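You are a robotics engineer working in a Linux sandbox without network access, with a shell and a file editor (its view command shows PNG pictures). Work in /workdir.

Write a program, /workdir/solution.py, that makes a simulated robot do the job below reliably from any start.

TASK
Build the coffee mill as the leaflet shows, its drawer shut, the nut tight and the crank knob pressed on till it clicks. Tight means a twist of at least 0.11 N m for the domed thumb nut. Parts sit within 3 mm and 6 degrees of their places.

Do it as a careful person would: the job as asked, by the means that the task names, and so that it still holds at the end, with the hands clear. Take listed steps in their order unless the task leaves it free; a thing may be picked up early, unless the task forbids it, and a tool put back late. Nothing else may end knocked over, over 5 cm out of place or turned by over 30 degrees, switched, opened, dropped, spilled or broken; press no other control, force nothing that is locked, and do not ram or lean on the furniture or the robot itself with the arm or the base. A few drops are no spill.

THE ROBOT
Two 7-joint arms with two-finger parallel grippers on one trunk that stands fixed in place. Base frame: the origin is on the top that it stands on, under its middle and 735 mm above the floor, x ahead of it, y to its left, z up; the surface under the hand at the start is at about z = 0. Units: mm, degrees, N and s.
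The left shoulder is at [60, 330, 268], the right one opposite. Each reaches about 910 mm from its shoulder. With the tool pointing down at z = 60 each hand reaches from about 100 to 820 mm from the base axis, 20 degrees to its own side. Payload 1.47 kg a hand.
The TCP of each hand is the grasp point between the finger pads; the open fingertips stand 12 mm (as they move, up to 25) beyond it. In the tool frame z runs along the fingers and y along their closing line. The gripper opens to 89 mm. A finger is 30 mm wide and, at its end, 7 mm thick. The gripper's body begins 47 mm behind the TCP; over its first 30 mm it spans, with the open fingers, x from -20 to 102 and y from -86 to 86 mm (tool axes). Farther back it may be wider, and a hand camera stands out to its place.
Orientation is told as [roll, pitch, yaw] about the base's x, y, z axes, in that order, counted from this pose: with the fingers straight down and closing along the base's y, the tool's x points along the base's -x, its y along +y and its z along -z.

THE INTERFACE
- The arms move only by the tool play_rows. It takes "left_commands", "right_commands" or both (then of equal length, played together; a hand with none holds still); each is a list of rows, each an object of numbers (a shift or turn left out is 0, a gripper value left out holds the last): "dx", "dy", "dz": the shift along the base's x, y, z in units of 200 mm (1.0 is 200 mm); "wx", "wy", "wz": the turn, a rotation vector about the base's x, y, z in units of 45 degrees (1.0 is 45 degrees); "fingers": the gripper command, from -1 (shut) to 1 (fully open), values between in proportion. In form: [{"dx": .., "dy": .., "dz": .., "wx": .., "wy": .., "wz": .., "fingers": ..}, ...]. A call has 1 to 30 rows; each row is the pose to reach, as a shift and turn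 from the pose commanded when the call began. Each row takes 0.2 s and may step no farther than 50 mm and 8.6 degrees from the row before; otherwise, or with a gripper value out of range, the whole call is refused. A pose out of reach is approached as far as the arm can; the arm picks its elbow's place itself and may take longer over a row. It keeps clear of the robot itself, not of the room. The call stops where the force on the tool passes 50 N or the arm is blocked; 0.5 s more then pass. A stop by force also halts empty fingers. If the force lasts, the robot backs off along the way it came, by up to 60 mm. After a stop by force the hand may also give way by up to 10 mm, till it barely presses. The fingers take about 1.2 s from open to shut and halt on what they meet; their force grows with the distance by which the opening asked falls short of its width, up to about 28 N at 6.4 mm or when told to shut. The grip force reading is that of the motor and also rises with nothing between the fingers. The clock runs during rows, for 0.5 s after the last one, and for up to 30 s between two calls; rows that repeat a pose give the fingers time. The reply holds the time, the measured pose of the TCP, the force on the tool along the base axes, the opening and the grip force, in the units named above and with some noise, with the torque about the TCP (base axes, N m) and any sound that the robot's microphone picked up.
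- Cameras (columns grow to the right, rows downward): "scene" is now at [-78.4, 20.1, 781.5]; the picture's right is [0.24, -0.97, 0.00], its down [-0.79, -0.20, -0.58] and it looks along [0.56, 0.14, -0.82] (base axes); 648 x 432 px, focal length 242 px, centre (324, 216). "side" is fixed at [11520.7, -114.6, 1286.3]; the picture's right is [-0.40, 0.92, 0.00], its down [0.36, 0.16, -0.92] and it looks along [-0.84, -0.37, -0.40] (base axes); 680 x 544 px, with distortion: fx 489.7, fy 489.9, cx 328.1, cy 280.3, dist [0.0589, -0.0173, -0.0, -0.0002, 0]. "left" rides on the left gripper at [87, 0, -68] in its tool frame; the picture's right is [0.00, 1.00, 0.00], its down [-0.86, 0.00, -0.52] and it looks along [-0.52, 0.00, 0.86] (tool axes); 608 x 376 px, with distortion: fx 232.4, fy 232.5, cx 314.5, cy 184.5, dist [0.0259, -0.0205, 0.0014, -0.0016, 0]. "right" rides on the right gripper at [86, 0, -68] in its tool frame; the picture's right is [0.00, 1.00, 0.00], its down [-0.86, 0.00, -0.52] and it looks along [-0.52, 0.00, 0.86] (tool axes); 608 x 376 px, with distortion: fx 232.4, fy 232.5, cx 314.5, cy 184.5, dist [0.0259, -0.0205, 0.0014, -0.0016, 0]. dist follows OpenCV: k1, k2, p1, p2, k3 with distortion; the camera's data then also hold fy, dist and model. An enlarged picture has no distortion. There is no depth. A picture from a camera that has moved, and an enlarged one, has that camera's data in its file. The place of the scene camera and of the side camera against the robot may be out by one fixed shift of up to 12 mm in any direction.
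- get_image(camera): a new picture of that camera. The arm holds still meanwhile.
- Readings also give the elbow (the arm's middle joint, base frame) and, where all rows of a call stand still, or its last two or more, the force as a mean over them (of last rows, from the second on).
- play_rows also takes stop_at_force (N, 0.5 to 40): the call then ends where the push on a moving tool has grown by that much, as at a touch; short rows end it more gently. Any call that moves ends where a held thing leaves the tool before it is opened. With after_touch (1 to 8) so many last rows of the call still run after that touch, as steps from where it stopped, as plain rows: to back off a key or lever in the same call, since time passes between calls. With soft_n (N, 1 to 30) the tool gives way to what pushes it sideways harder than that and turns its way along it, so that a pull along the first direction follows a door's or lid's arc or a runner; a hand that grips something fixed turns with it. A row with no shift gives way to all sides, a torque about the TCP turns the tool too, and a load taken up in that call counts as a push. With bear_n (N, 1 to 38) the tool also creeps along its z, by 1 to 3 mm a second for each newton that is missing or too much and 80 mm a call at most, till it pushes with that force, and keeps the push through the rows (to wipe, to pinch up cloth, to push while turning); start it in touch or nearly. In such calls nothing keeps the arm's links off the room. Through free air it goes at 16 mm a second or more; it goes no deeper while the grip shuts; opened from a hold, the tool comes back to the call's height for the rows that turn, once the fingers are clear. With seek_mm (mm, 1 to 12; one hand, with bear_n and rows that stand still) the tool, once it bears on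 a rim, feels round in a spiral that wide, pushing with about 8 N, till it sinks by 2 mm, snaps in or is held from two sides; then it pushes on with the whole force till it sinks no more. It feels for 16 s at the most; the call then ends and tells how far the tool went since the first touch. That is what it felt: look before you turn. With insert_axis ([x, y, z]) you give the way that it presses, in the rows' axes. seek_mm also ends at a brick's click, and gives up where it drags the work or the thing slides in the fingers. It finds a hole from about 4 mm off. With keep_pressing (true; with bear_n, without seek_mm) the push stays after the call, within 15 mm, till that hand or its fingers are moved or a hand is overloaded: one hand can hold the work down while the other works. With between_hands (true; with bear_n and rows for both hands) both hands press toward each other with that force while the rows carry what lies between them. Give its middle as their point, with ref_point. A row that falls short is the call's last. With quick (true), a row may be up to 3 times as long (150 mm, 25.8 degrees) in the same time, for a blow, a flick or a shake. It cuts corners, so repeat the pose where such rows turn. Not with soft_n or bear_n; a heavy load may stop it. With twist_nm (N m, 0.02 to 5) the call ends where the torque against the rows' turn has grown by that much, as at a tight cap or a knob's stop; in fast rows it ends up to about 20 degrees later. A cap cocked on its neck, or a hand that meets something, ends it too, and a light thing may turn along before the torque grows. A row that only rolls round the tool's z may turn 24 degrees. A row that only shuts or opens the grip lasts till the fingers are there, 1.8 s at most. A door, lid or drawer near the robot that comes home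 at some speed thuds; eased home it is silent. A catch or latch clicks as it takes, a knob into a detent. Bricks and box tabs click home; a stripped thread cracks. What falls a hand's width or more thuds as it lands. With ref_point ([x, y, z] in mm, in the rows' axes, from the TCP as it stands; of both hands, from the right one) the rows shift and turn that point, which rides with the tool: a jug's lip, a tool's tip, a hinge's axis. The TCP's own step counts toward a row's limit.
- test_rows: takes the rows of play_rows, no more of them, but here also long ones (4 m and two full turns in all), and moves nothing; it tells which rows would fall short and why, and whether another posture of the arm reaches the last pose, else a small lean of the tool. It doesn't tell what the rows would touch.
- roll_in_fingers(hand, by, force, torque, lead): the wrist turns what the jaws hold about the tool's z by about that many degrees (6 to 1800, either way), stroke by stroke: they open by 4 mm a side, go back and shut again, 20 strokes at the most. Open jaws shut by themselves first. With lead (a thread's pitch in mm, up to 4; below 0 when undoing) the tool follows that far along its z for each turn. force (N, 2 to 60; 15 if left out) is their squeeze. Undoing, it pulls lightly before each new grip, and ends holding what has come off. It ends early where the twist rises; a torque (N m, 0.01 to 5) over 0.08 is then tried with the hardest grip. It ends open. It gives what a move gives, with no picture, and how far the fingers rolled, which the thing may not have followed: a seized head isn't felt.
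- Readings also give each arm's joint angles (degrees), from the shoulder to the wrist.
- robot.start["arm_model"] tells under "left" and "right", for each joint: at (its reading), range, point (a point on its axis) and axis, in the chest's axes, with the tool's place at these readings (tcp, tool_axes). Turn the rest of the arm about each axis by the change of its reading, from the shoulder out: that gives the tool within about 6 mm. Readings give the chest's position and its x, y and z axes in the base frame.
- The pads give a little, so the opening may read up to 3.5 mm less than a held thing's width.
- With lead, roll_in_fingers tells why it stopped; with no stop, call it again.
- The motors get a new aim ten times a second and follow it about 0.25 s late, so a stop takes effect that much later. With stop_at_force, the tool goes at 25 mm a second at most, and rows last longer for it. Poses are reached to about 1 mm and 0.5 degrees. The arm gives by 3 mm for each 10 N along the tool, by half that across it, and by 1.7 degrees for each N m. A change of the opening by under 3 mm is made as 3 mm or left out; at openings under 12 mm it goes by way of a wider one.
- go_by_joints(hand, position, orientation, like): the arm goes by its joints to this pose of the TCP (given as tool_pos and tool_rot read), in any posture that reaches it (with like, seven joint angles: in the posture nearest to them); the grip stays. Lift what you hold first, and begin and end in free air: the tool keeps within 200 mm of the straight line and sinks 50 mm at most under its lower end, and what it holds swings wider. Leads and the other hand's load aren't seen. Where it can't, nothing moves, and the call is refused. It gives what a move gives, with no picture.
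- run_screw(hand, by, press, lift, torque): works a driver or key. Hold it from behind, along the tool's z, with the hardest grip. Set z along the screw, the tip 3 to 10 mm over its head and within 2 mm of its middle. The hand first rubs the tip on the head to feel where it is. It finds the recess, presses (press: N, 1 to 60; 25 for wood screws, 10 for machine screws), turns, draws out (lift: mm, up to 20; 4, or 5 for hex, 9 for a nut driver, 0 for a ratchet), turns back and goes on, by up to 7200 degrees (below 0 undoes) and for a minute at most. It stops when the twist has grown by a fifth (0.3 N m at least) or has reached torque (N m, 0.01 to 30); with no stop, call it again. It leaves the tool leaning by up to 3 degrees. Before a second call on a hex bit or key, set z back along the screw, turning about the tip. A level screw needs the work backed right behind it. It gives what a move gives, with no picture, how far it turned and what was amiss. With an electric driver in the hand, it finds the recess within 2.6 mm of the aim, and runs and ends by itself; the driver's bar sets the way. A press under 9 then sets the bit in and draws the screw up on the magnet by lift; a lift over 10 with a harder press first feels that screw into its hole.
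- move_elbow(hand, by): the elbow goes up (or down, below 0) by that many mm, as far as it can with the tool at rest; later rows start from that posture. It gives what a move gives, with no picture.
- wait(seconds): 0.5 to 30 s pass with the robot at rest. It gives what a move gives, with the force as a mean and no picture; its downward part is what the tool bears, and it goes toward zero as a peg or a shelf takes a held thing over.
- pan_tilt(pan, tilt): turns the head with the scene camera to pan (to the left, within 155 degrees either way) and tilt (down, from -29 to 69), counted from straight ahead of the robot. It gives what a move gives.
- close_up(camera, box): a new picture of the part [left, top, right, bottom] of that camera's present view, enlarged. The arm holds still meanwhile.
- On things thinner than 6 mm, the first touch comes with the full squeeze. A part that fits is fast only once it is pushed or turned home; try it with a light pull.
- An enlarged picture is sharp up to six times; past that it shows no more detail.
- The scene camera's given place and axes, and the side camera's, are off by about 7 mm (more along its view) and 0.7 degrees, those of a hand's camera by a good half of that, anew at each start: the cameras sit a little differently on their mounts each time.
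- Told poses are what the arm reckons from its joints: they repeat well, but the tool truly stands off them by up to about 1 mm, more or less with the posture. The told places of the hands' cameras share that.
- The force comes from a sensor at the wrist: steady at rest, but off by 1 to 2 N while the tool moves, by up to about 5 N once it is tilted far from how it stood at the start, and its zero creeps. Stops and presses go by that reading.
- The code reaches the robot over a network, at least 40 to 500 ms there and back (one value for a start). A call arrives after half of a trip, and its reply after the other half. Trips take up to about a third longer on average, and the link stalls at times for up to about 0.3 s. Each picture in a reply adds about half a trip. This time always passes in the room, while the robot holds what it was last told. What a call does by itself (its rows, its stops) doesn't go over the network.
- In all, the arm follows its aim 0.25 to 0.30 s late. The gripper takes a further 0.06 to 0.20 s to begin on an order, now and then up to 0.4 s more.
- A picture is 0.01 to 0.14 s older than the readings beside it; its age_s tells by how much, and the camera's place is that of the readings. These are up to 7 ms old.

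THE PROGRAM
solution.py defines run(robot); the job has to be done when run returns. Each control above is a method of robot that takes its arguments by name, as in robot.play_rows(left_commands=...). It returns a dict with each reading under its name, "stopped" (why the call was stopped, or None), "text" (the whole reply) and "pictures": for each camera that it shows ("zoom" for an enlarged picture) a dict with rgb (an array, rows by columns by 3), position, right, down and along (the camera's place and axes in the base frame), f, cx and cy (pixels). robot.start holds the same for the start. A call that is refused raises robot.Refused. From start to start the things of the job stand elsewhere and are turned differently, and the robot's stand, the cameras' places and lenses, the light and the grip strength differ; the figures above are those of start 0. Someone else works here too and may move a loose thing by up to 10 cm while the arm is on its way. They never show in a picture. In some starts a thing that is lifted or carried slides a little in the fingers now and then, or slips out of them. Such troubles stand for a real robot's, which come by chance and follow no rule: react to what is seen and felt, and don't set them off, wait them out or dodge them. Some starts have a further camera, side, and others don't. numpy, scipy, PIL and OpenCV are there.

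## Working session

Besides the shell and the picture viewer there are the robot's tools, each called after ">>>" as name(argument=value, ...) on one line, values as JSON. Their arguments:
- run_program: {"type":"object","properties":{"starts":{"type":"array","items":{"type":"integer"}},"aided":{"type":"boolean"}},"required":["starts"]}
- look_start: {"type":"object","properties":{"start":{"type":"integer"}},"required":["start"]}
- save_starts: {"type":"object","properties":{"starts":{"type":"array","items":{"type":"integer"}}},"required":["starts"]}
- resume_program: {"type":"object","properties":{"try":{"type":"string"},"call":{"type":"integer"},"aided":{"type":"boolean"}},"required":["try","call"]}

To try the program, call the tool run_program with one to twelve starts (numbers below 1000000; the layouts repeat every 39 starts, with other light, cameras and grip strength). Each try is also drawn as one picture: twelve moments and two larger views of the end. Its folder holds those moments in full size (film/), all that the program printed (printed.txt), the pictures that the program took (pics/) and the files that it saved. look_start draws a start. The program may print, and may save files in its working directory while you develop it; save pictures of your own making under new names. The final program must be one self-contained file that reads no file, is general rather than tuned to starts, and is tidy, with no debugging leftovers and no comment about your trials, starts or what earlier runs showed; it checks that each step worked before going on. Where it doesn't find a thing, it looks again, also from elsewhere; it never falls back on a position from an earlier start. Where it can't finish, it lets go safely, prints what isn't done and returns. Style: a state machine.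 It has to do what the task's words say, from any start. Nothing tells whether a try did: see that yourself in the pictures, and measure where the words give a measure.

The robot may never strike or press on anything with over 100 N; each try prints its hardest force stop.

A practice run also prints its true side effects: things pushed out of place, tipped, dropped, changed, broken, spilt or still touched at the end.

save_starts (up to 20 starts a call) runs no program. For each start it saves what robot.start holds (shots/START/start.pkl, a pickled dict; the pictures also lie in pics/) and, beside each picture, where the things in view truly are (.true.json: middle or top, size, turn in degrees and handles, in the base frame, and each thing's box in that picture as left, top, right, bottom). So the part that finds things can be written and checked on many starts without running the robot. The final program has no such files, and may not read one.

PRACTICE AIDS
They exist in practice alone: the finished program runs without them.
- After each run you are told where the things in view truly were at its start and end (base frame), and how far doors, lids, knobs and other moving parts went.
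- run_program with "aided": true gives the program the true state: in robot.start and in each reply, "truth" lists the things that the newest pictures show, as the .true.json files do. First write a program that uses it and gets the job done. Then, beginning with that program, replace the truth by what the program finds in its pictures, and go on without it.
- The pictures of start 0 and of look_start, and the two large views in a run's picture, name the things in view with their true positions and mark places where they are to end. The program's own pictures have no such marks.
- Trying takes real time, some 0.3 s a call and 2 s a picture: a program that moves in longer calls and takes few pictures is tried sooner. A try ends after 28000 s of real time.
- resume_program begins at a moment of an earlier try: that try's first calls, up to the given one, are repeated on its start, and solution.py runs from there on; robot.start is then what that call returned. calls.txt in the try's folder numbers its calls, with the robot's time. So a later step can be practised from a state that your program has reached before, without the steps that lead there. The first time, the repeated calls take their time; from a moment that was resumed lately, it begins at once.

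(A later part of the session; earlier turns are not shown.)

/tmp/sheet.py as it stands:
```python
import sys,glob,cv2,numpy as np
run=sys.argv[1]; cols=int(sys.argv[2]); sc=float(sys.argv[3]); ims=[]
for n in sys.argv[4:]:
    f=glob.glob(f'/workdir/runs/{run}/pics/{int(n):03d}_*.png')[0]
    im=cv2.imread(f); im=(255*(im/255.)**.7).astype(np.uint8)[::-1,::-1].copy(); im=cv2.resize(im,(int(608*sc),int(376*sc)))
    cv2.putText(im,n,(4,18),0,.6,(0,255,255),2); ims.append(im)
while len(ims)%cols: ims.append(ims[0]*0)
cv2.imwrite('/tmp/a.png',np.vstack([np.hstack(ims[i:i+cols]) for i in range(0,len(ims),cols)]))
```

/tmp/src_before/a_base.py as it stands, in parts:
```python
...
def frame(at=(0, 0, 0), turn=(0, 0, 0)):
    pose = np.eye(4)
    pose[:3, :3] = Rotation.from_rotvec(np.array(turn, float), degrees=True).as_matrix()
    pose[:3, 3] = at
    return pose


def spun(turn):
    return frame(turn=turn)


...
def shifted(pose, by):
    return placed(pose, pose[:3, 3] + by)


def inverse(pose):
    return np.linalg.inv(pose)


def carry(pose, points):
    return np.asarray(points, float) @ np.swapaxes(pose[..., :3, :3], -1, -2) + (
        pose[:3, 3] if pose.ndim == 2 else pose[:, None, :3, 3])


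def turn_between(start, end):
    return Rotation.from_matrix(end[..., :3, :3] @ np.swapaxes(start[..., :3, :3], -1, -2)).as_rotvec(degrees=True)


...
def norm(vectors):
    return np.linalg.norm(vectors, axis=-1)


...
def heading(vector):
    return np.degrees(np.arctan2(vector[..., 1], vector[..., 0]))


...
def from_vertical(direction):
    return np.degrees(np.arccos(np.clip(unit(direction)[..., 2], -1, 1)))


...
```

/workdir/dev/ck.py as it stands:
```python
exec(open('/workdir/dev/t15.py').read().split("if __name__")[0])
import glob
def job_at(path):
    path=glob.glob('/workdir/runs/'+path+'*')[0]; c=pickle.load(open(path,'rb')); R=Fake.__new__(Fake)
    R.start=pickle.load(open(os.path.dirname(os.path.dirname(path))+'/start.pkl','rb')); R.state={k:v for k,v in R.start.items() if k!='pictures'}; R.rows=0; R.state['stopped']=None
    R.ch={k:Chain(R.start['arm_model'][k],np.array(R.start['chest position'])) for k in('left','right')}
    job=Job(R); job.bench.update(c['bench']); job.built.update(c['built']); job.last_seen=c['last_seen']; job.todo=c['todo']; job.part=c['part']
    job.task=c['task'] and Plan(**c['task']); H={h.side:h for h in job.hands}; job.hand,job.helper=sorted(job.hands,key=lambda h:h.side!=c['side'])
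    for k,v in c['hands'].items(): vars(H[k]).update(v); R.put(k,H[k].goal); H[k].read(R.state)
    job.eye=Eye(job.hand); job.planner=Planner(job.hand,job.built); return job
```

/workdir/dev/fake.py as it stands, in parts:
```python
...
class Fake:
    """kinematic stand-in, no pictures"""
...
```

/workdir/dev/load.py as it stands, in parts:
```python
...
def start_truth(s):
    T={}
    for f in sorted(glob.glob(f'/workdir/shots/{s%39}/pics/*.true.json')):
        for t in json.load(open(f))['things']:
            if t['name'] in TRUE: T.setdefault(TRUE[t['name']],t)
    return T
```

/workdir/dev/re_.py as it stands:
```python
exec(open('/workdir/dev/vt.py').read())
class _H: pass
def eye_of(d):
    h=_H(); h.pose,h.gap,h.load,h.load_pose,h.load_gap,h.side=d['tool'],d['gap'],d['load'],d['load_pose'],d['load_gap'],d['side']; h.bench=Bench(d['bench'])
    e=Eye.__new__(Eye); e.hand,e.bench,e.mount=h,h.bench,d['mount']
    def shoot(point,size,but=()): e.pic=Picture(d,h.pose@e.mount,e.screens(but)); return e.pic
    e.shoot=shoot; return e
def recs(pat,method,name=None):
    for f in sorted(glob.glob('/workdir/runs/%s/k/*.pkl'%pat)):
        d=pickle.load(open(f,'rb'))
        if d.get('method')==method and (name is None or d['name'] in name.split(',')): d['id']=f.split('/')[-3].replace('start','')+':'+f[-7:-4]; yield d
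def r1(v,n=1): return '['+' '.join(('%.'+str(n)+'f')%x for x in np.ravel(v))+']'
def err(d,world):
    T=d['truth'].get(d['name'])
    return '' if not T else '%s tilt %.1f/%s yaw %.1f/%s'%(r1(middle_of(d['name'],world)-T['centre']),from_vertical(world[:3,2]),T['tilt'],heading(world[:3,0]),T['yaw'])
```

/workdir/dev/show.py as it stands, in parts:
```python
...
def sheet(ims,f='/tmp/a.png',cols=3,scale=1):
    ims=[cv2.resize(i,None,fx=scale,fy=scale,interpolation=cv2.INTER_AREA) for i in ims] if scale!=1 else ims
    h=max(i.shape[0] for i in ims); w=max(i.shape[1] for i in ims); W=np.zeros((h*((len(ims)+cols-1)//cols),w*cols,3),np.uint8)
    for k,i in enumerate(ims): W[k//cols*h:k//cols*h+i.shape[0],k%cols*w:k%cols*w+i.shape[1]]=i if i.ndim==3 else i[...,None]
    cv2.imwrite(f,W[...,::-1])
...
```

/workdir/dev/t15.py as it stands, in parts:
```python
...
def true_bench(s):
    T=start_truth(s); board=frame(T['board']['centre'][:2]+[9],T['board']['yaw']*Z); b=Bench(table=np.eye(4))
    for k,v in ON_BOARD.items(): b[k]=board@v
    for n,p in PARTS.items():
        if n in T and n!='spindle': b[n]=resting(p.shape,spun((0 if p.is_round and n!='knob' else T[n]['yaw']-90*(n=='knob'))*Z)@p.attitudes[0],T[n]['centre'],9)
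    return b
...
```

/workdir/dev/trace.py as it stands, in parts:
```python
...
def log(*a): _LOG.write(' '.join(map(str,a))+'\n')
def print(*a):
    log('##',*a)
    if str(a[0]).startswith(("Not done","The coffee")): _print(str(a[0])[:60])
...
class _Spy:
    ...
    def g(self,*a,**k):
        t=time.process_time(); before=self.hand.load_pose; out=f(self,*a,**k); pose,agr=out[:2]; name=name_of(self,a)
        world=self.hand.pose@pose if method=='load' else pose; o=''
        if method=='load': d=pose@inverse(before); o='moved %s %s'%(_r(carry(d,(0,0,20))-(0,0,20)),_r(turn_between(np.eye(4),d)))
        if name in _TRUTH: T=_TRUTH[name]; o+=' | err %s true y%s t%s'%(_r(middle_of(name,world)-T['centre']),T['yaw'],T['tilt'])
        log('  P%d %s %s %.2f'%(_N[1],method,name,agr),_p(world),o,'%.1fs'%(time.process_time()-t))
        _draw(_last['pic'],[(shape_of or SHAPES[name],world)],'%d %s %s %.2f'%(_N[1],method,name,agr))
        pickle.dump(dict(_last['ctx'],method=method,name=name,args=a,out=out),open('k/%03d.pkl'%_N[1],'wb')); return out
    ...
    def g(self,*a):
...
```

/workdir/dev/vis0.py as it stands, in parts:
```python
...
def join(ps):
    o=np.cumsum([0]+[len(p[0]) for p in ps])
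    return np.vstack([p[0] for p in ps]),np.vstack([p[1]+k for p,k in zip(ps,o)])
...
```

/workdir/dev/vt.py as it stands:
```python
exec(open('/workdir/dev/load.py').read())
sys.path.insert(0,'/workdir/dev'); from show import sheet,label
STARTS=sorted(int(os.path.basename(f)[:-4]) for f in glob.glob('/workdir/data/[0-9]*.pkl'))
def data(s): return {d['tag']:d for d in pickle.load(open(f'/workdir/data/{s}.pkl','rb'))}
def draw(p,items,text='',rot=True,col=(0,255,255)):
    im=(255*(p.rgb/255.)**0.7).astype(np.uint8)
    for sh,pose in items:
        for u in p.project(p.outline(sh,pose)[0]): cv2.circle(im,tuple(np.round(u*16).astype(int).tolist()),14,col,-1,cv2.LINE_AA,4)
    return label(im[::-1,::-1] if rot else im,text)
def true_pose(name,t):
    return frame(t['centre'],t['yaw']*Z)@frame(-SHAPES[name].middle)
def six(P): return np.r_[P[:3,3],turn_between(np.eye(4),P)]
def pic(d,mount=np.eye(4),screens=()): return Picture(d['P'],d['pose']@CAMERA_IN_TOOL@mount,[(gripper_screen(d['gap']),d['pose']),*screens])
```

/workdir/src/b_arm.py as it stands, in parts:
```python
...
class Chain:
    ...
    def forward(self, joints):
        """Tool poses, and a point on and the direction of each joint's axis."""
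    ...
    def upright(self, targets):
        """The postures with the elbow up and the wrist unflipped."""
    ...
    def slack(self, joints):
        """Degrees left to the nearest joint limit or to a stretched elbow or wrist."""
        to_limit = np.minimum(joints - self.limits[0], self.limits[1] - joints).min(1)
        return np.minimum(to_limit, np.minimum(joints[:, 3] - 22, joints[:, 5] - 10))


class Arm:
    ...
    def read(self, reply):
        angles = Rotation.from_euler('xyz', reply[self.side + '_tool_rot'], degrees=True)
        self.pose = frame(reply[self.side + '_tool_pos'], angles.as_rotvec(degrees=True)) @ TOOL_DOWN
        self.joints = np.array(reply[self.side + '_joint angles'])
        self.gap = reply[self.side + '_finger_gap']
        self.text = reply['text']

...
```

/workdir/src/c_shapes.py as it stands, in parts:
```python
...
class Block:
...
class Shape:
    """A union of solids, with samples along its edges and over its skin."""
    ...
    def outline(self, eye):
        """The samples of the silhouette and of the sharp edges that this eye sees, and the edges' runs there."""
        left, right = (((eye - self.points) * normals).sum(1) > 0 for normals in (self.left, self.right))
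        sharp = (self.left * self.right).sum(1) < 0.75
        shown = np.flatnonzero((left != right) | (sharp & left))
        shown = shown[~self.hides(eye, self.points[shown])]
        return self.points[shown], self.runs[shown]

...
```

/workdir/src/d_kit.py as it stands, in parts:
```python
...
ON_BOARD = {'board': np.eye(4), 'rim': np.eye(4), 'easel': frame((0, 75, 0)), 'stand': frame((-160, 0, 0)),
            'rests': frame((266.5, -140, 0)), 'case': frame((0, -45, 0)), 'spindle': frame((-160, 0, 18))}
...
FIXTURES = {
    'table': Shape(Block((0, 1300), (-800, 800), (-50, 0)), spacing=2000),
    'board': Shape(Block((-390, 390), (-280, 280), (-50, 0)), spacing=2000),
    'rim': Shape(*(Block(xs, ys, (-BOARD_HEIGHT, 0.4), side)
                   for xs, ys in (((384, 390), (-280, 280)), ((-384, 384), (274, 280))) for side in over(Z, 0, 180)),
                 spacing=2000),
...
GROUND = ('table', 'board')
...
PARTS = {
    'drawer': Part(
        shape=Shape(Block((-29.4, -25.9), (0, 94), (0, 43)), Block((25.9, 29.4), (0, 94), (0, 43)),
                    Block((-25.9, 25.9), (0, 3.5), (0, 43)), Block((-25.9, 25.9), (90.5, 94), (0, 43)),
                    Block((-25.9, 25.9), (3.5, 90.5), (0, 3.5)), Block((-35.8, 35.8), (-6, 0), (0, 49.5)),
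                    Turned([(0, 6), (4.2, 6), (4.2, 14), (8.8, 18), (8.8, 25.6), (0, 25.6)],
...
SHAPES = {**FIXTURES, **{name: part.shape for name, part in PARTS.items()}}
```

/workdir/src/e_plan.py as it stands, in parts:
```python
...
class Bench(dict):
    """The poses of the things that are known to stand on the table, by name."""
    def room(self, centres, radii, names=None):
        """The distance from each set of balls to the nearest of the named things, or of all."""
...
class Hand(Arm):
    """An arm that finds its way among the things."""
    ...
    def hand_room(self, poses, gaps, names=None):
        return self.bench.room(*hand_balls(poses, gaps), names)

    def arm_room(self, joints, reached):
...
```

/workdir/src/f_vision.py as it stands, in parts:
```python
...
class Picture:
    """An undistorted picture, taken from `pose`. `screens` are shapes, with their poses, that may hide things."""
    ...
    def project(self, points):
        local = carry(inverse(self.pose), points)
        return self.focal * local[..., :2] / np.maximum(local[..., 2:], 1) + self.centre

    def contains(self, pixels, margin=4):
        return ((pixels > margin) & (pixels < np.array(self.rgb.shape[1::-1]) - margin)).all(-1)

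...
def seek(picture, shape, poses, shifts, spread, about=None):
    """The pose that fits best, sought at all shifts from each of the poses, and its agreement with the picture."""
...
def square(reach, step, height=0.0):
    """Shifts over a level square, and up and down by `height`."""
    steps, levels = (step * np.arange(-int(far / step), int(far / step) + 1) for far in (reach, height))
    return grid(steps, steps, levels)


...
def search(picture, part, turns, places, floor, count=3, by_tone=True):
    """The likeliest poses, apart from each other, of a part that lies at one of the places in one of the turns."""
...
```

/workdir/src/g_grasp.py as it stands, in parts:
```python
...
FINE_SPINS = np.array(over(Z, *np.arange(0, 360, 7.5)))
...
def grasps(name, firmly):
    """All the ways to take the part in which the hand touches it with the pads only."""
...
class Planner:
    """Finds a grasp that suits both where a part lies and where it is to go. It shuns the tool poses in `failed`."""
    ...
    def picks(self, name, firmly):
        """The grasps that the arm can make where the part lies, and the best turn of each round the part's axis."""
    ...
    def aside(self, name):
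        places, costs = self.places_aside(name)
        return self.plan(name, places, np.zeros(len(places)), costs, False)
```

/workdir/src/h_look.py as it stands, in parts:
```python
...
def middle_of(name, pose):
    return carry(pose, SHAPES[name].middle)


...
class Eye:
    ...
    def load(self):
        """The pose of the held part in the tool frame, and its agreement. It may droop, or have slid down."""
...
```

```bash
cd /workdir && cat dev/load.py; grep -l "case is not where\|case was not found" runs/0[34]*/log.txt | wc -l; for f in $(grep -l "case is not where\|case was not found" runs/0[34]*/log.txt); do echo $f $(grep -n -m1 -B1 "case is not where\|case was not found" $f | cut -c1-150); done; echo; for f in runs/04[2-5]*/log.txt; do echo -n "$(basename $(dirname $f)):$(awk '/^SHUT/{n++} /Done: shut/{print n; exit}' $f) "; done; cat > /tmp/t.py <<'E'
exec(open('/workdir/dev/re_.py').read())
out=[]
for f in sorted(glob.glob('/workdir/runs/0[34]*/c/*_SURVEY.pkl')):
    c=pickle.load(open(f,'rb')); b=c['bench']
    B=b['case']@inverse(ON_BOARD['case']); out.append((norm((B-b['board'])[:3,3]),norm(turn_between(B,b['board'])),f.split('/')[3],r1((b['board']-B)[:2,3],0)))
out.sort(reverse=True); print(len(out)); [print(*o) for o in out[:12]]
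E
python3 /tmp/t.py
```

```text
import glob,sys,pickle,time,os,json
for _f in sorted(glob.glob('/workdir/src/*.py')): exec(compile(open(_f).read(),_f,'exec'))
np.set_printoptions(suppress=True,precision=2,linewidth=200)
TRUE={'grounds drawer':'drawer','mill spindle':'spindle','cone burr':'cone','ring burr':'ring burr','bean hopper':'hopper','copper hopper lid':'lid','setting ring':'setting ring','mill crank':'crank','domed thumb nut':'nut','wooden crank knob':'knob','coffee mill leaflet':'easel','inlaid mill case':'case','coffee mill board':'board'}
def start_truth(s):
    T={}
    for f in sorted(glob.glob(f'/workdir/shots/{s%39}/pics/*.true.json')):
        for t in json.load(open(f))['things']:
            if t['name'] in TRUE: T.setdefault(TRUE[t['name']],t)
    return T
1
runs/033_start0/log.txt 423- P87 case case 0.00 [555.6 153.6 9.0] y176.0 t0.0 | err [0.5 0.9 0.0] true y-180.0 t0 0.4s 424:## ALIGN: the case is not where it was

042_start57:4 042_start59:8 042_start60:2 042_start62:3 042_start63:2 042_start64:2 042_start65:2 042_start67:4 042_start68:2 042_start69:2 042_start70:3 042_start71:3 043_start60:2 043_start63:2 043_start71:2 043_start72:3 043_start73:5 043_start74:2 043_start75:2 043_start76:3 043_start77:4 043_start78:5 043_start79:2 043_start80:3 045_start412:2 045_start418:7 045_start421: 81
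34.29637534743458 0.15658450487610032 043_start76 [-5 34]
31.817401902866244 0.29253166950049614 045_start421 [-15 28]
29.731485619968907 0.13032269430303323 042_start59 [-1 -30]
29.53693796775149 0.04676758264965494 040_start59 [-1 -30]
24.98730683451238 0.04191573024553433 043_start79 [20 -15]
24.63816032029482 0.0008666447553526413 043_start77 [-5 24]
24.619129676206686 0.16572781904791759 040_start56 [5 24]
24.33802992243281 0.007628014915727662 045_start418 [15 19]
23.150897783673773 0.0019770440040446247 037_start9 [-14 19]
23.06095998157704 0.07414070048362614 043_start80 [0 23]
22.860112241933194 0.025957576139634758 035_start9 [-14 18]
22.8281622710663 0.18413935904807657 034_start9 [-14 18]
```

```bash
cd /workdir && cat > /tmp/t.py <<'E'
exec(open('/workdir/dev/re_.py').read())
RIM=Shape(*FIXTURES['rim'].solids,*(Block((-180,-140),(-20,20),(0,18)),),spacing=12)
FELT=Shape(Block((-384,384),(-274,274),(-0.02,0)),spacing=12)
ims=[]
for f in sorted(glob.glob('/workdir/runs/04[0-5]*/c/*_SURVEY.pkl'))[::2]:
    c=pickle.load(open(f,'rb')); b=c['bench']; run=f.split('/')[3]
    B=b['case']@inverse(ON_BOARD['case']); o=[]
    for n in (1,3):
        d=pickle.load(open(f'/workdir/runs/{run}/k/%03d.pkl'%(c['pics']+n),'rb')); d['bench']={k:v for k,v in d['bench'].items() if k in('case','easel')}
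        e=eye_of(d); p=e.shoot(0,0); t=time.time()
        for sh in (RIM,FELT):
            pose,a=seek(p,sh,[b['board']@spun(y*Z) for y in np.arange(-2,2.1,1)],square(50,2.5),(5,5,.1,.01,.01,1))
            o.append('%s y%.1f a%.2f'%(r1((pose-B)[:2,3],0),turn_between(B,pose)[2],a))
        if len(ims)<4: ims.append(draw(p,[(RIM,B)],run))
    print(run,r1((b['board']-B)[:2,3],0),*o,sep=' | ')
sheet(ims,'/tmp/a.png',2,1.2)
E
python3 /tmp/t.py
```

```text
040_start46 | [5 3] | [2 2] y0.0 a0.92 | [3 4] y0.0 a0.96 | [2 2] y-0.1 a0.99 | [0 4] y-0.1 a1.00
040_start51 | [5 3] | [2 0] y-0.1 a0.93 | [3 2] y-0.1 a1.00 | [1 1] y-0.1 a0.93 | [-0 3] y-0.1 a0.98
040_start54 | [-0 -20] | [2 -3] y-0.0 a0.88 | [1 -5] y0.0 a0.92 | [2 -3] y-0.1 a0.97 | [4 -5] y-0.0 a1.00
040_start56 | [5 24] | [2 2] y-0.2 a0.93 | [4 3] y-0.2 a1.00 | [2 2] y-0.2 a0.97 | [1 4] y-0.2 a1.00
040_start59 | [-1 -30] | [2 -3] y0.1 a0.96 | [0 -4] y0.1 a1.00 | [2 -3] y-0.1 a0.97 | [3 -4] y-0.0 a1.00
040_start61 | [0 -13] | [1 -2] y0.1 a0.94 | [-1 4] y0.1 a0.95 | [1 -2] y-0.0 a0.94 | [2 -3] y0.0 a1.00
041_start135 | [-4 8] | [3 0] y-0.3 a0.95 | [5 2] y-0.3 a1.00 | [1 2] y-0.1 a0.94 | [0 4] y-0.2 a0.93
041_start57 | [-5 13] | [1 1] y-0.1 a0.98 | [3 2] y-0.1 a1.00 | [2 3] y-0.3 a0.91 | [-1 3] y-0.1 a0.92
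042_start57 | [-6 13] | [1 1] y-0.0 a0.95 | [2 2] y-0.0 a1.00 | [1 1] y0.0 a0.91 | [-0 2] y-0.0 a0.92
042_start60 | [-1 1] | [0 -1] y-0.0 a1.00 | [-2 -2] y0.0 a1.00 | [-1 -3] y-0.1 a0.96 | [1 -4] y-0.1 a0.97
042_start63 | [5 11] | [1 -0] y-0.2 a0.97 | [3 1] y-0.2 a1.00 | [1 1] y-0.1 a0.98 | [-0 2] y-0.1 a1.00
042_start65 | [5 14] | [1 1] y-0.1 a0.85 | [2 2] y-0.1 a0.92 | [-1 1] y0.0 a0.98 | [-2 2] y-0.1 a1.00
042_start68 | [-8 -2] | [-0 -1] y-0.0 a1.00 | [-2 5] y0.0 a1.00 | [1 -1] y0.0 a0.86 | [2 -2] y0.0 a0.93
042_start70 | [-1 17] | [1 2] y0.0 a0.96 | [2 3] y0.0 a0.99 | [1 3] y-0.1 a0.98 | [0 4] y-0.1 a1.00
043_start60 | [-1 1] | [-0 -1] y0.0 a1.00 | [-2 -2] y0.1 a1.00 | [-1 -3] y-0.1 a0.96 | [0 -4] y-0.1 a0.97
043_start71 | [5 14] | [2 0] y-0.2 a0.94 | [4 2] y-0.2 a1.00 | [-2 1] y0.1 a1.00 | [-2 3] y-0.0 a1.00
043_start73 | [-10 19] | [1 3] y0.1 a0.93 | [2 4] y0.1 a1.00 | [1 2] y-0.0 a0.95 | [-0 3] y-0.1 a0.98
043_start75 | [5 4] | [1 2] y-0.0 a0.94 | [3 3] y-0.0 a1.00 | [1 1] y-0.0 a0.92 | [-0 3] y-0.1 a0.94
043_start77 | [-5 24] | [3 3] y-0.0 a0.89 | [4 4] y-0.1 a0.95 | [1 3] y-0.1 a0.95 | [-0 5] y-0.1 a1.00
043_start79 | [20 -15] | [2 -3] y-0.0 a0.95 | [1 -4] y0.0 a1.00 | [2 -2] y0.0 a0.93 | [4 -4] y0.0 a1.00
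045_start412 | [15 -14] | [2 -2] y0.3 a0.90 | [-0 -3] y0.3 a0.91 | [2 -2] y0.3 a1.00 | [3 -3] y0.3 a1.00
045_start421 | [-15 28] | [-1 1] y0.1 a0.94 | [1 2] y0.1 a1.00 | [-2 4] y-0.0 a0.86 | [-2 5] y-0.2 a0.90
```

View /tmp/a.png

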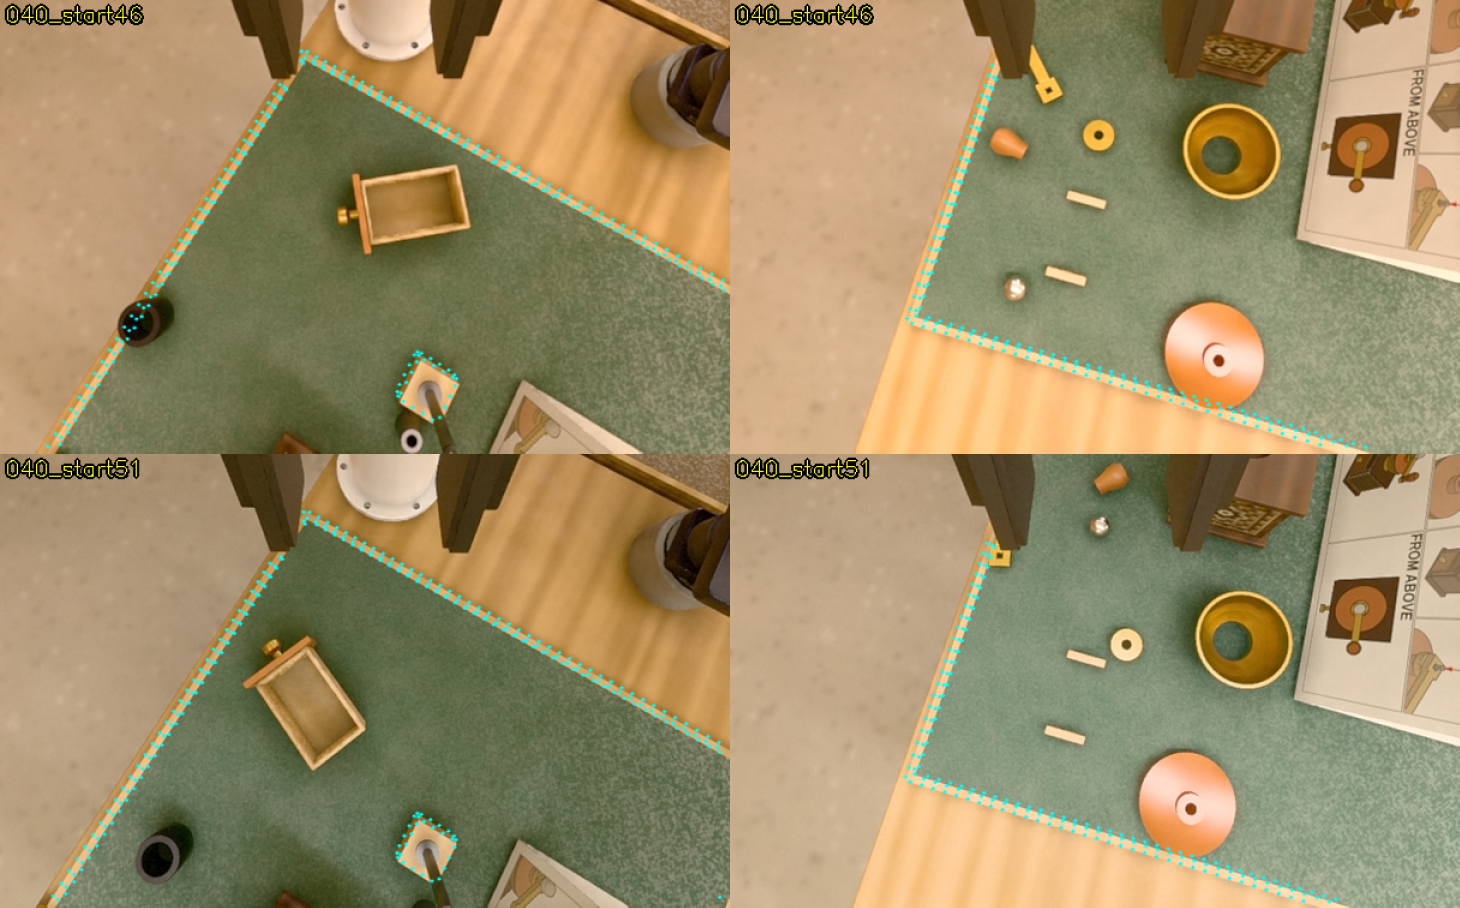

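```bash
cd /workdir && ls runs/045_start412/c | tr '\n' ' ' | cut -c1-900; cat > /tmp/t.py <<'E'
exec(open('/workdir/dev/ck.py').read())
f=[x for x in sorted(glob.glob('/workdir/runs/045_start412/c/*PLAN.pkl')) if pickle.load(open(x,'rb'))['todo'][0]=='put on the cone burr'][0]
job=job_at(f.split('runs/')[1]); b=job.bench
print({k:r for k,r in ((k,np.round(v[:3,3]).tolist()) for k,v in b.items())})
for xy in [(823,-31),(823,0),(850,0),(874,-15),(823,-60),(800,-31),(870,60),(900,100)]:
    b['cone']=frame((*xy,9))
    o=[]
    for h in job.hands:
        P=Planner(h,job.built); g,s=P.picks('cone',False); o.append((h.side,len(s),np.round(g.costs[:1]).tolist(), bool(P.aside('cone'))))
    print(xy,*o)
E
python3 /tmp/t.py
```

```text
0000_FIND_BOARD.pkl 0006_FIND_CASE.pkl 0012_SURVEY.pkl 0021_CHOOSE.pkl 0021_PICK.pkl 0021_PLAN.pkl 0030_SET_ASIDE.pkl 0032_RECOVER.pkl 0033_LOCATE.pkl 0049_PICK.pkl 0049_PLAN.pkl 0059_ALIGN.pkl 0069_INSERT.pkl 0074_CHECK.pkl 0080_CHOOSE.pkl 0080_SHUT.pkl 0094_SHUT.pkl 0099_CHOOSE.pkl 0099_PICK.pkl 0099_PLAN.pkl 0109_ALIGN.pkl 0116_INSERT.pkl 0121_CHECK.pkl 0128_CHOOSE.pkl 0128_PICK.pkl 0128_PLAN.pkl 0137_ALIGN.pkl 0139_RECOVER.pkl 0140_LOCATE.pkl 0170_PICK.pkl 0170_PLAN.pkl 0180_ALIGN.pkl 0188_INSERT.pkl 0194_CHECK.pkl 0200_CHOOSE.pkl 0200_PICK.pkl 0200_PLAN.pkl 0210_ALIGN.pkl 0217_INSERT.pkl 0222_CHECK.pkl 0230_CHOOSE.pkl 0230_PICK.pkl 0230_PLAN.pkl 0240_ALIGN.pkl 0247_INSERT.pkl 0255_CHECK.pkl 0261_CHOOSE.pkl 0261_PICK.pkl 0261_PLAN.pkl 0273_ALIGN.pkl 0283_INSERT.pkl 0288_CHECK.pkl 0294_CHOOSE.pkl 0294_PICK.pkl 0294_PLAN.pkl 0303_ALIGN.pkl 0312_INSERT.pkl 0317_CHECK.pkl 0322_CHOOSE.pkl
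{'table': [0.0, 0.0, 0.0], 'board': [555.0, 109.0, 9.0], 'rim': [555.0, 109.0, 9.0], 'easel': [555.0, 34.0, 9.0], 'stand': [715.0, 108.0, 9.0], 'rests': [289.0, 250.0, 9.0], 'case': [555.0, 154.0, 9.0], 'hopper': [416.0, 110.0, 9.0], 'lid': [266.0, 38.0, 9.0], 'crank': [205.0, 337.0, 9.0], 'setting ring': [215.0, 295.0, 9.0], 'cone': [810.0, 61.0, 9.0], 'ring burr': [726.0, 161.0, 9.0], 'nut': [457.0, 336.0, 9.0], 'knob': [380.0, 189.0, 18.0], 'drawer': [556.0, 207.0, 20.0], 'spindle': [556.0, 152.0, 87.0]}
(823, -31) ('left', 0, [], False) ('right', 0, [], False)
(823, 0) ('left', 0, [], False) ('right', 0, [], False)
(850, 0) ('left', 0, [], False) ('right', 0, [], False)
(874, -15) ('left', 0, [], False) ('right', 0, [], False)
(823, -60) ('left', 0, [], False) ('right', 0, [], False)
(800, -31) ('left', 0, [], False) ('right', 0, [], False)
(870, 60) ('left', 6, [35.0], True) ('right', 0, [], False)
(900, 100) ('left', 2, [49.0], True) ('right', 0, [], False)
```

```bash
cd /workdir && cat > /tmp/t.py <<'E'
exec(open('/workdir/dev/ck.py').read())
job=job_at('045_start412/c/0128_PLAN'); b=job.bench; h=job.hand
for xy in [(823,-31),(823,0),(850,0),(874,-15)]:
  for h in job.hands:
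    b['cone']=frame((*xy,9)); found=grasps('cone',False); tools=(b['cone']@FINE_SPINS@found.poses[:,None]); idx=np.repeat(np.arange(len(found.poses)),48); tools=tools.reshape(-1,4,4)
    ok=(np.abs(tools[:,2,1])<.25)&(tools[:,2,2]<0.1); tools=tools[ok]; idx=idx[ok]
    ok=h.hand_room(tools,found.openings[idx],GROUND)>1; tools=tools[ok]; idx=idx[ok]
    j,r=h.chain.upright(tools); sl=h.chain.slack(j); tilt=from_vertical(-tools[:,:3,2])
    hr=h.hand_room(tools,found.openings[idx],['easel']); _,pts,ax=h.chain.forward(j)
    ar=h.arm_room(j,r)
    print(xy,h.side,'n',len(tools),'reached',r.sum(),'slack',(r&(sl>4)).sum(),'hand',(r&(sl>4)&(hr>1)).sum(),'hand, any slack',(r&(hr>1)).sum(),'arm',(r&(sl>4)&(hr>1)&(ar>5)).sum())
    m=np.flatnonzero(r&(hr>-15))
    for i in m[np.argsort(-np.minimum(hr[m],sl[m]))][:4]: print('    tilt %.0f from %.0f hand %.0f arm %.0f slack %.0f'%(tilt[i],heading(-tools[i,:3,2]),hr[i],ar[i],sl[i]),np.round(j[i]))
print(h.chain.limits)
E
python3 /tmp/t.py
```

```text
(823, -31) left n 3072 reached 102 slack 74 hand 0 hand, any slack 0 arm 0
    tilt 40 from 135 hand -15 arm 3 slack 17 [ 24.  76.   0.  43.  31.  27. 135.]
    tilt 40 from 135 hand -15 arm 3 slack 17 [ 24.  76.   0.  43.  31.  27. -45.]
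(823, -31) right n 3072 reached 186 slack 130 hand 0 hand, any slack 0 arm 0
(823, 0) left n 3072 reached 140 slack 102 hand 0 hand, any slack 0 arm 0
    tilt 60 from 112 hand -1 arm 3 slack 21 [  15.   77.    0.   43.   76.   45. -104.]
    tilt 60 from 112 hand -2 arm 3 slack 21 [  15.   77.    0.   43.   76.   45. -104.]
    tilt 60 from 112 hand -3 arm 0 slack 20 [  15.   78.    0.   42.   76.   45. -103.]
    tilt 30 from 142 hand -4 arm 7 slack 6 [ 22.  81.   0.  28.  12.  42. 158.]
(823, 0) right n 3072 reached 140 slack 102 hand 0 hand, any slack 0 arm 0
(850, 0) left n 3078 reached 82 slack 50 hand 18 hand, any slack 22 arm 0
    tilt 40 from 142 hand 12 arm -16 slack 10 [ 21.  82.   0.  32.  22.  29. -32.]
    tilt 40 from 142 hand 12 arm -16 slack 10 [ 21.  82.   0.  32.  22.  29. -32.]
    tilt 40 from 142 hand 12 arm -16 slack 10 [ 21.  82.   0.  32.  22.  29. 148.]
    tilt 40 from 142 hand 12 arm -16 slack 10 [ 21.  82.   0.  32.  22.  29. 148.]
(850, 0) right n 3078 reached 82 slack 50 hand 0 hand, any slack 0 arm 0
(874, -15) left n 3090 reached 16 slack 0 hand 0 hand, any slack 2 arm 0
    tilt 60 from 142 hand 5 arm -inf slack 3 [ 24.  90.   0.  25.  64.  13. -70.]
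    tilt 60 from 142 hand 5 arm -inf slack 3 [ 24.  90.   0.  25.  64.  13. -70.]
    tilt 60 from 150 hand -8 arm -inf slack -5 [ 26.  90.   0.  27.  53.   5. -55.]
    tilt 60 from 150 hand -8 arm -inf slack -5 [ 26.  90.   0.  27.  53.   5. -55.]
(874, -15) right n 3090 reached 40 slack 14 hand 0 hand, any slack 0 arm 0
[[-175. -116. -175.   -3. -175.  -95. -175.]
 [ 175.  118.  175.  181.  175.  178.  175.]]
```

```bash
cd /workdir && L=$(ls runs/044_start412/pics | grep png | sort -n | sed -n '36p;40p;41p;45p' | cut -d_ -f1); python3 /tmp/sheet.py 044_start412 2 1 $L; python3 - <<'E'
import cv2,numpy as np,json,glob
a=cv2.imread('/tmp/a.png'); b=cv2.imread('/workdir/runs/044_start412/pics/007_scene.png'); c=cv2.imread('/workdir/runs/044_start412/pics/000_right.png')
b=cv2.resize(b[100:288,200:504],(608,376),interpolation=cv2.INTER_CUBIC)
cv2.imwrite('/tmp/a.png',np.vstack([a,np.hstack([b,c])]))
for f in glob.glob('/workdir/shots/22/pics/*scene.true.json'):
    print([t for t in json.load(open(f))['things'] if 'leaflet' in t['name']])
E
```

```text
[{'name': 'coffee mill leaflet', 'centre': [555.0, -63.0, 142.0], 'size': [420.0, 193.0, 265.0], 'yaw': -180.0, 'tilt': 0, 'foot_top_z': [9.0, 274.0], 'box': [365, 117, 455, 266]}]
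```

View /tmp/a.png

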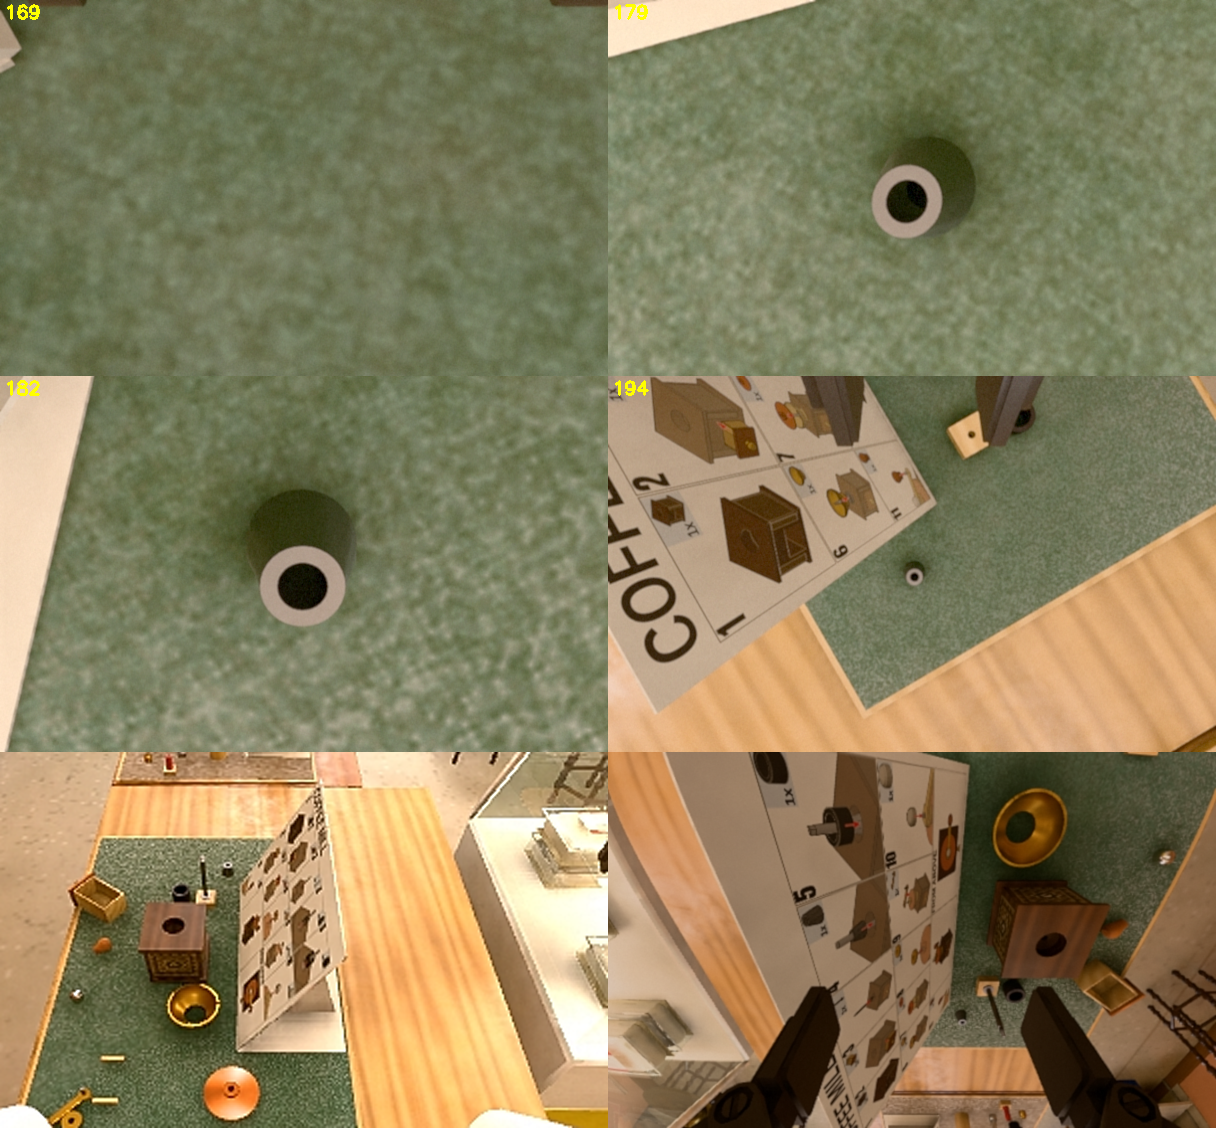

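```bash
cd /workdir && cat > /tmp/t.py <<'E'
exec(open('/workdir/dev/re_.py').read())
E2=Shape(Block((-210,210),(0,4),(0,297),spun(-27*X)),Block((-210,210),(0,193),(0,3)),Block((-70,70),(0,4),(0,185),frame((0,190,0),29*X)),spacing=6)
ims=[]
for s in (22,3,10,28,31,5):
    d=pickle.load(open(f'/workdir/shots/{s}/start.pkl','rb')); T=start_truth(s); board=frame(T['board']['centre'][:2]+[9],T['board']['yaw']*Z)
    for cam in ('side','left','right'):
        if cam not in d['pictures']: continue
        data=d['pictures'][cam]; pose=np.eye(4); pose[:3]=np.column_stack([data[k] for k in ('right','down','along','position')])
        if (inverse(board@ON_BOARD['easel'])@pose)[1,3]<200: continue
        p=Picture(data,pose); P=board@ON_BOARD['easel']; u=p.project(carry(P,E2.corners))
        if p.contains(u).mean()<.5: continue
        print(s,cam,np.round((inverse(P)@pose)[:3,3]))
        lo=np.maximum(u.min(0)-20,0).astype(int); hi=(u.max(0)+20).astype(int); k=min(600/(hi-lo)[0],420/(hi-lo)[1])
        im=(255*(p.rgb/255)**.7).astype(np.uint8)[lo[1]:hi[1],lo[0]:hi[0]]; im=cv2.resize(im,None,fx=k,fy=k,interpolation=cv2.INTER_CUBIC)
        for q in p.project(p.outline(E2,P)[0]): cv2.circle(im,tuple(((q-lo+.5)*k).astype(int).tolist()),1,(0,255,255),-1)
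        c=np.zeros((420,600,3),np.uint8); c[:im.shape[0],:im.shape[1]]=im[:420,:600]; ims.append(c)
ims=ims[:4]+[np.zeros((420,600,3),np.uint8)]*(4-len(ims[:4]))
cv2.imwrite('/tmp/a.png',np.vstack([np.hstack(ims[:2]),np.hstack(ims[2:])])[...,::-1])
E
python3 /tmp/t.py
```

```text
31 side [ 784.  304. 1092.]
5 side [1168.  201. 1238.]
```

View /tmp/a.png

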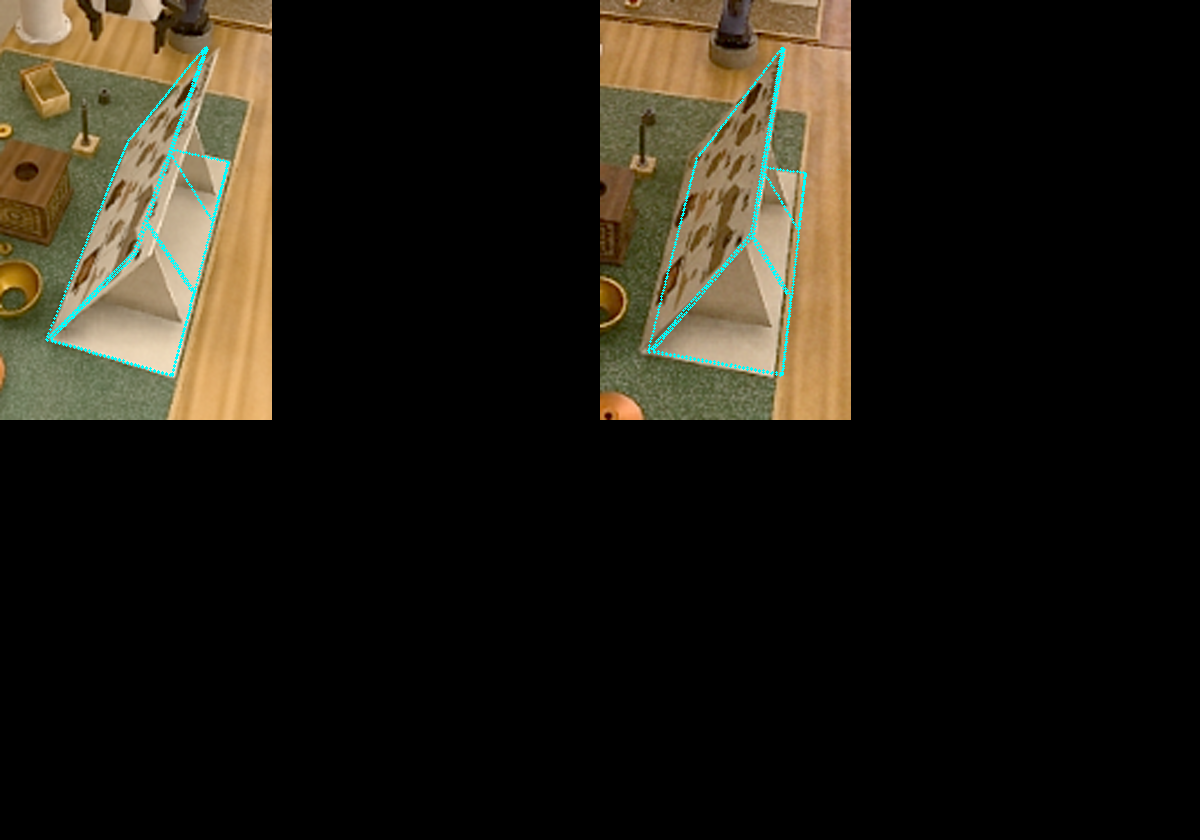

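```bash
cd /workdir && cat > /tmp/t.py <<'E'
exec(open('/workdir/dev/t15.py').read().split("if __name__")[0])
OLD=SHAPES['easel']; NEW=Shape(Block((-212,212),(0,7),(0,300),spun(-27*X)),Block((-212,212),(0,195),(0,4)),Block((-135,135),(7,60),(0,280),spun(-27*X)),Block((-135,135),(60,195),(0,180)),spacing=50)
rng=np.random.default_rng(int(sys.argv[1])); tot=0; C=Counter()
for s in range(int(sys.argv[1]),39,2):
    b0=true_bench(s); R=Fake(s); main='left' if b0['case'][1,3]>0 else 'right'; other={'left':'right','right':'left'}[main]
    for n in PARTS:
        if n not in b0 or n=='spindle': continue
        for k in range(3):
            a=rng.uniform(0,2*np.pi); d=rng.uniform(50,100)*np.array([np.cos(a),np.sin(a),0]); P=shifted(b0[n],d)
            b=Bench({k:v for k,v in b0.items() if k not in PARTS or k=='spindle'}); SHAPES['easel']=OLD
            if b.room(carry(P,SHAPES[n].skin),0.,['easel','stand','case','rests'])<3: continue
            m=middle_of(n,P); loc=carry(inverse(b['board']),m)
            if loc[1]<-275: continue
            tot+=1
            if m[0]<760: continue
            b[n]=P; res='none'
            for tag,sh,side in (('old',OLD,main),('new',NEW,main),('helper',NEW,other)):
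                SHAPES['easel']=sh; g,sp=Planner(Hand(R,side,b),{'spindle':1}).picks(n,False)
                if len(sp): res=tag; break
            C[res]+=1
            if res!='old': print(s,main[0],n,np.round(m[:2]),'reach',round(norm(m[:2]-(60,330*np.sign(b['case'][1,3])))),res,flush=True)
print(tot,C)
E
(python3 /tmp/t.py 0 > /tmp/o0 &  python3 /tmp/t.py 1 > /tmp/o1; wait); cat /tmp/o0 /tmp/o1
```

```text
2 r crank [ 986. -393.] reach 929 none
2 r crank [ 991. -341.] reach 931 none
2 r crank [ 995. -362.] reach 936 none
4 l cone [886.  18.] reach 883 none
4 l cone [930.  71.] reach 908 none
4 l cone [911.  49.] reach 896 none
6 r lid [865.  33.] reach 883 none
6 r crank [ 967. -269.] reach 909 none
10 r lid [924. -36.] reach 913 none
12 r lid [ 929. -144.] reach 889 none
14 l cone [909.  38.] reach 898 none
14 l cone [893.  36.] reach 883 none
18 r lid [ 929. -142.] reach 889 none
18 r lid [889.  27.] reach 902 none
22 l cone [895.  66.] reach 876 none
24 r lid [ 923. -104.] reach 892 none
24 r lid [921. -67.] reach 900 none
24 r knob [ 968. -334.] reach 908 none
30 r lid [917. -35.] reach 906 none
30 r lid [ 957. -107.] reach 924 none
30 r lid [911. -33.] reach 901 none
34 r lid [928. -73.] reach 905 none
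34 r crank [ 997. -265.] reach 939 none
36 r lid [950. -42.] reach 935 none
36 r lid [924. -16.] reach 920 none
36 r lid [980. -68.] reach 957 none
430 Counter({'old': 62, 'none': 26})
1 l cone [890.  47.] reach 877 none
5 r lid [963. -65.] reach 941 none
5 r knob [ 946. -215.] reach 893 none
7 r lid [944. -93.] reach 915 none
9 r lid [917. -73.] reach 894 none
9 r knob [ 989. -175.] reach 942 none
11 r lid [928. -86.] reach 902 none
13 r lid [880.   8.] reach 887 none
19 l cone [815. -29.] reach 836 none
21 l cone [905.  22.] reach 899 none
21 l cone [961.  47.] reach 944 none
27 r lid [942. -89.] reach 914 none
27 r lid [928. -32.] reach 918 noneTraceback (most recent call last):
  File "/tmp/t.py", line 5, in <module>
    b0=true_bench(s); R=Fake(s); main='left' if b0['case'][1,3]>0 else 'right'; other={'left':'right','right':'left'}[main]
  File "<string>", line 3, in true_bench
KeyError: 'board'
```

```bash
cd /workdir && cat > /tmp/t.py <<'E'
exec(open('/workdir/dev/load.py').read())
import re
seen=set(); runs=0
for f in sorted(glob.glob('/workdir/runs/0[34]*/log.txt')):
    s=int(f.split('start')[1].split('/')[0]); L=open(f).read(); T=start_truth(s); runs+=1
    for m in re.finditer(r'## PICK: the ([a-z ]+) (is not as it was seen|lies otherwise)',L):
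        n=m.group(1)
        if re.search(r'(ALIGN|SET_ASIDE) '+n+' call',L[:m.start()]) or n not in T: continue
        t=re.search(r'candidates '+n+r' .*true \[([-\d., ]+)\]',L[m.end():])
        if t:
            p=np.array(eval(t.group(1))); d=p[:2]-T[n]['centre'][:2]
            if norm(d)>15 and (s,n) not in seen: seen.add((s,n)); print(s,n,T[n]['centre'][:2],'->',p[:2],'by',round(norm(d)))
print(runs)
E
python3 /tmp/t.py
```

```text
3 crank [533.0, -360.0] -> [ 524. -299.] by 62
46 cone [424.0, -106.0] -> [ 450. -161.] by 61
64 cone [846.0, 64.0] -> [874. -15.] by 84
76 drawer [362.0, -315.0] -> [ 427. -262.] by 84
81
```

```bash
cd /workdir && cat > /tmp/t.py <<'E'
exec(open('/workdir/dev/t15.py').read().split("if __name__")[0])
NEW=Shape(Block((-212,212),(0,6),(0,300),spun(-27*X)),Block((-212,212),(0,195),(0,4)),Block((-132,132),(-20,0),(0,190),frame((0,195,0),31*X)),Block((-132,132),(50,130),(0,100)),spacing=50)
SHAPES['easel']=NEW
s,n=int(sys.argv[1]),sys.argv[2]
b0=true_bench(s); R=Fake(s); sg=np.sign(b0['case'][1,3]); main='left' if sg>0 else 'right'; other={'left':'right','right':'left'}[main]
print(s,n,'board',b0['board'][:2,3]); xs=range(790,931,15); print('     ',*['%4d'%x for x in xs])
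for y in range(60,-121,-20):
    o=[]
    for x in xs:
        b=Bench({k:v for k,v in b0.items() if k not in PARTS}); b['spindle']=b['case']@PARTS['spindle'].seat.pose; b[n]=frame((x,y*sg,9))
        if b.room(carry(b[n],SHAPES[n].skin),0.,['easel'])<3: o.append('#'); continue
        o.append(''.join(t for t,side in (('M',main),('h',other)) if len(Planner(Hand(R,side,b),{'spindle':1}).picks(n,False)[1])) or '.')
    print('%5d'%(y*sg),*['%4s'%k for k in o],flush=True)
E
(python3 /tmp/t.py 22 cone > /tmp/o0 &  python3 /tmp/t.py 10 lid > /tmp/o1; wait); cat /tmp/o0 /tmp/o1
```

```text
22 cone board [555. 108.]
       790  805  820  835  850  865  880  895  910  925
   60    M    M    M    M    M    M    M    .    .    .
   40    M    M    M    M    M    .    .    .    .    .
   20    .    M    M    M    .    .    .    .    .    .
    0    .    .    .    h    h    .    .    .    .    .
  -20    .    h    h    h    h    h    .    .    .    .
  -40    h    h    h    h    h    h    h    .    .    .
  -60    h    h    h    h    h    h    h    .    .    .
  -80    h    h    h    h    h    h    h    h    .    .
 -100    h    h    h    h    h    h    h    h    .    .
 -120    h    h    h    h    h    h    h    h    h    .
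10 lid board [ 545. -108.]
       790  805  820  835  850  865  880  895  910  925
  -60    #    M    M    M    M    M    M    .    .    .
  -40    #    M    M    M    M    M    .    .    .    .
  -20    #    M    M    M    M    .    .    .    .    .
    0    #   Mh   Mh   Mh    h    .    .    .    .    .
   20    #    h    h    h    h    h    .    .    .    .
   40    #    h    h    h    h    h    h    .    .    .
   60    #    h    h    h    h    h    h    h    .    .
   80    #    h    h    h    h    h    h    h    .    .
  100    #    h    h    h    h    h    h    h    h    .
  120    #    h    h    h    h    h    h    h    h    .
```

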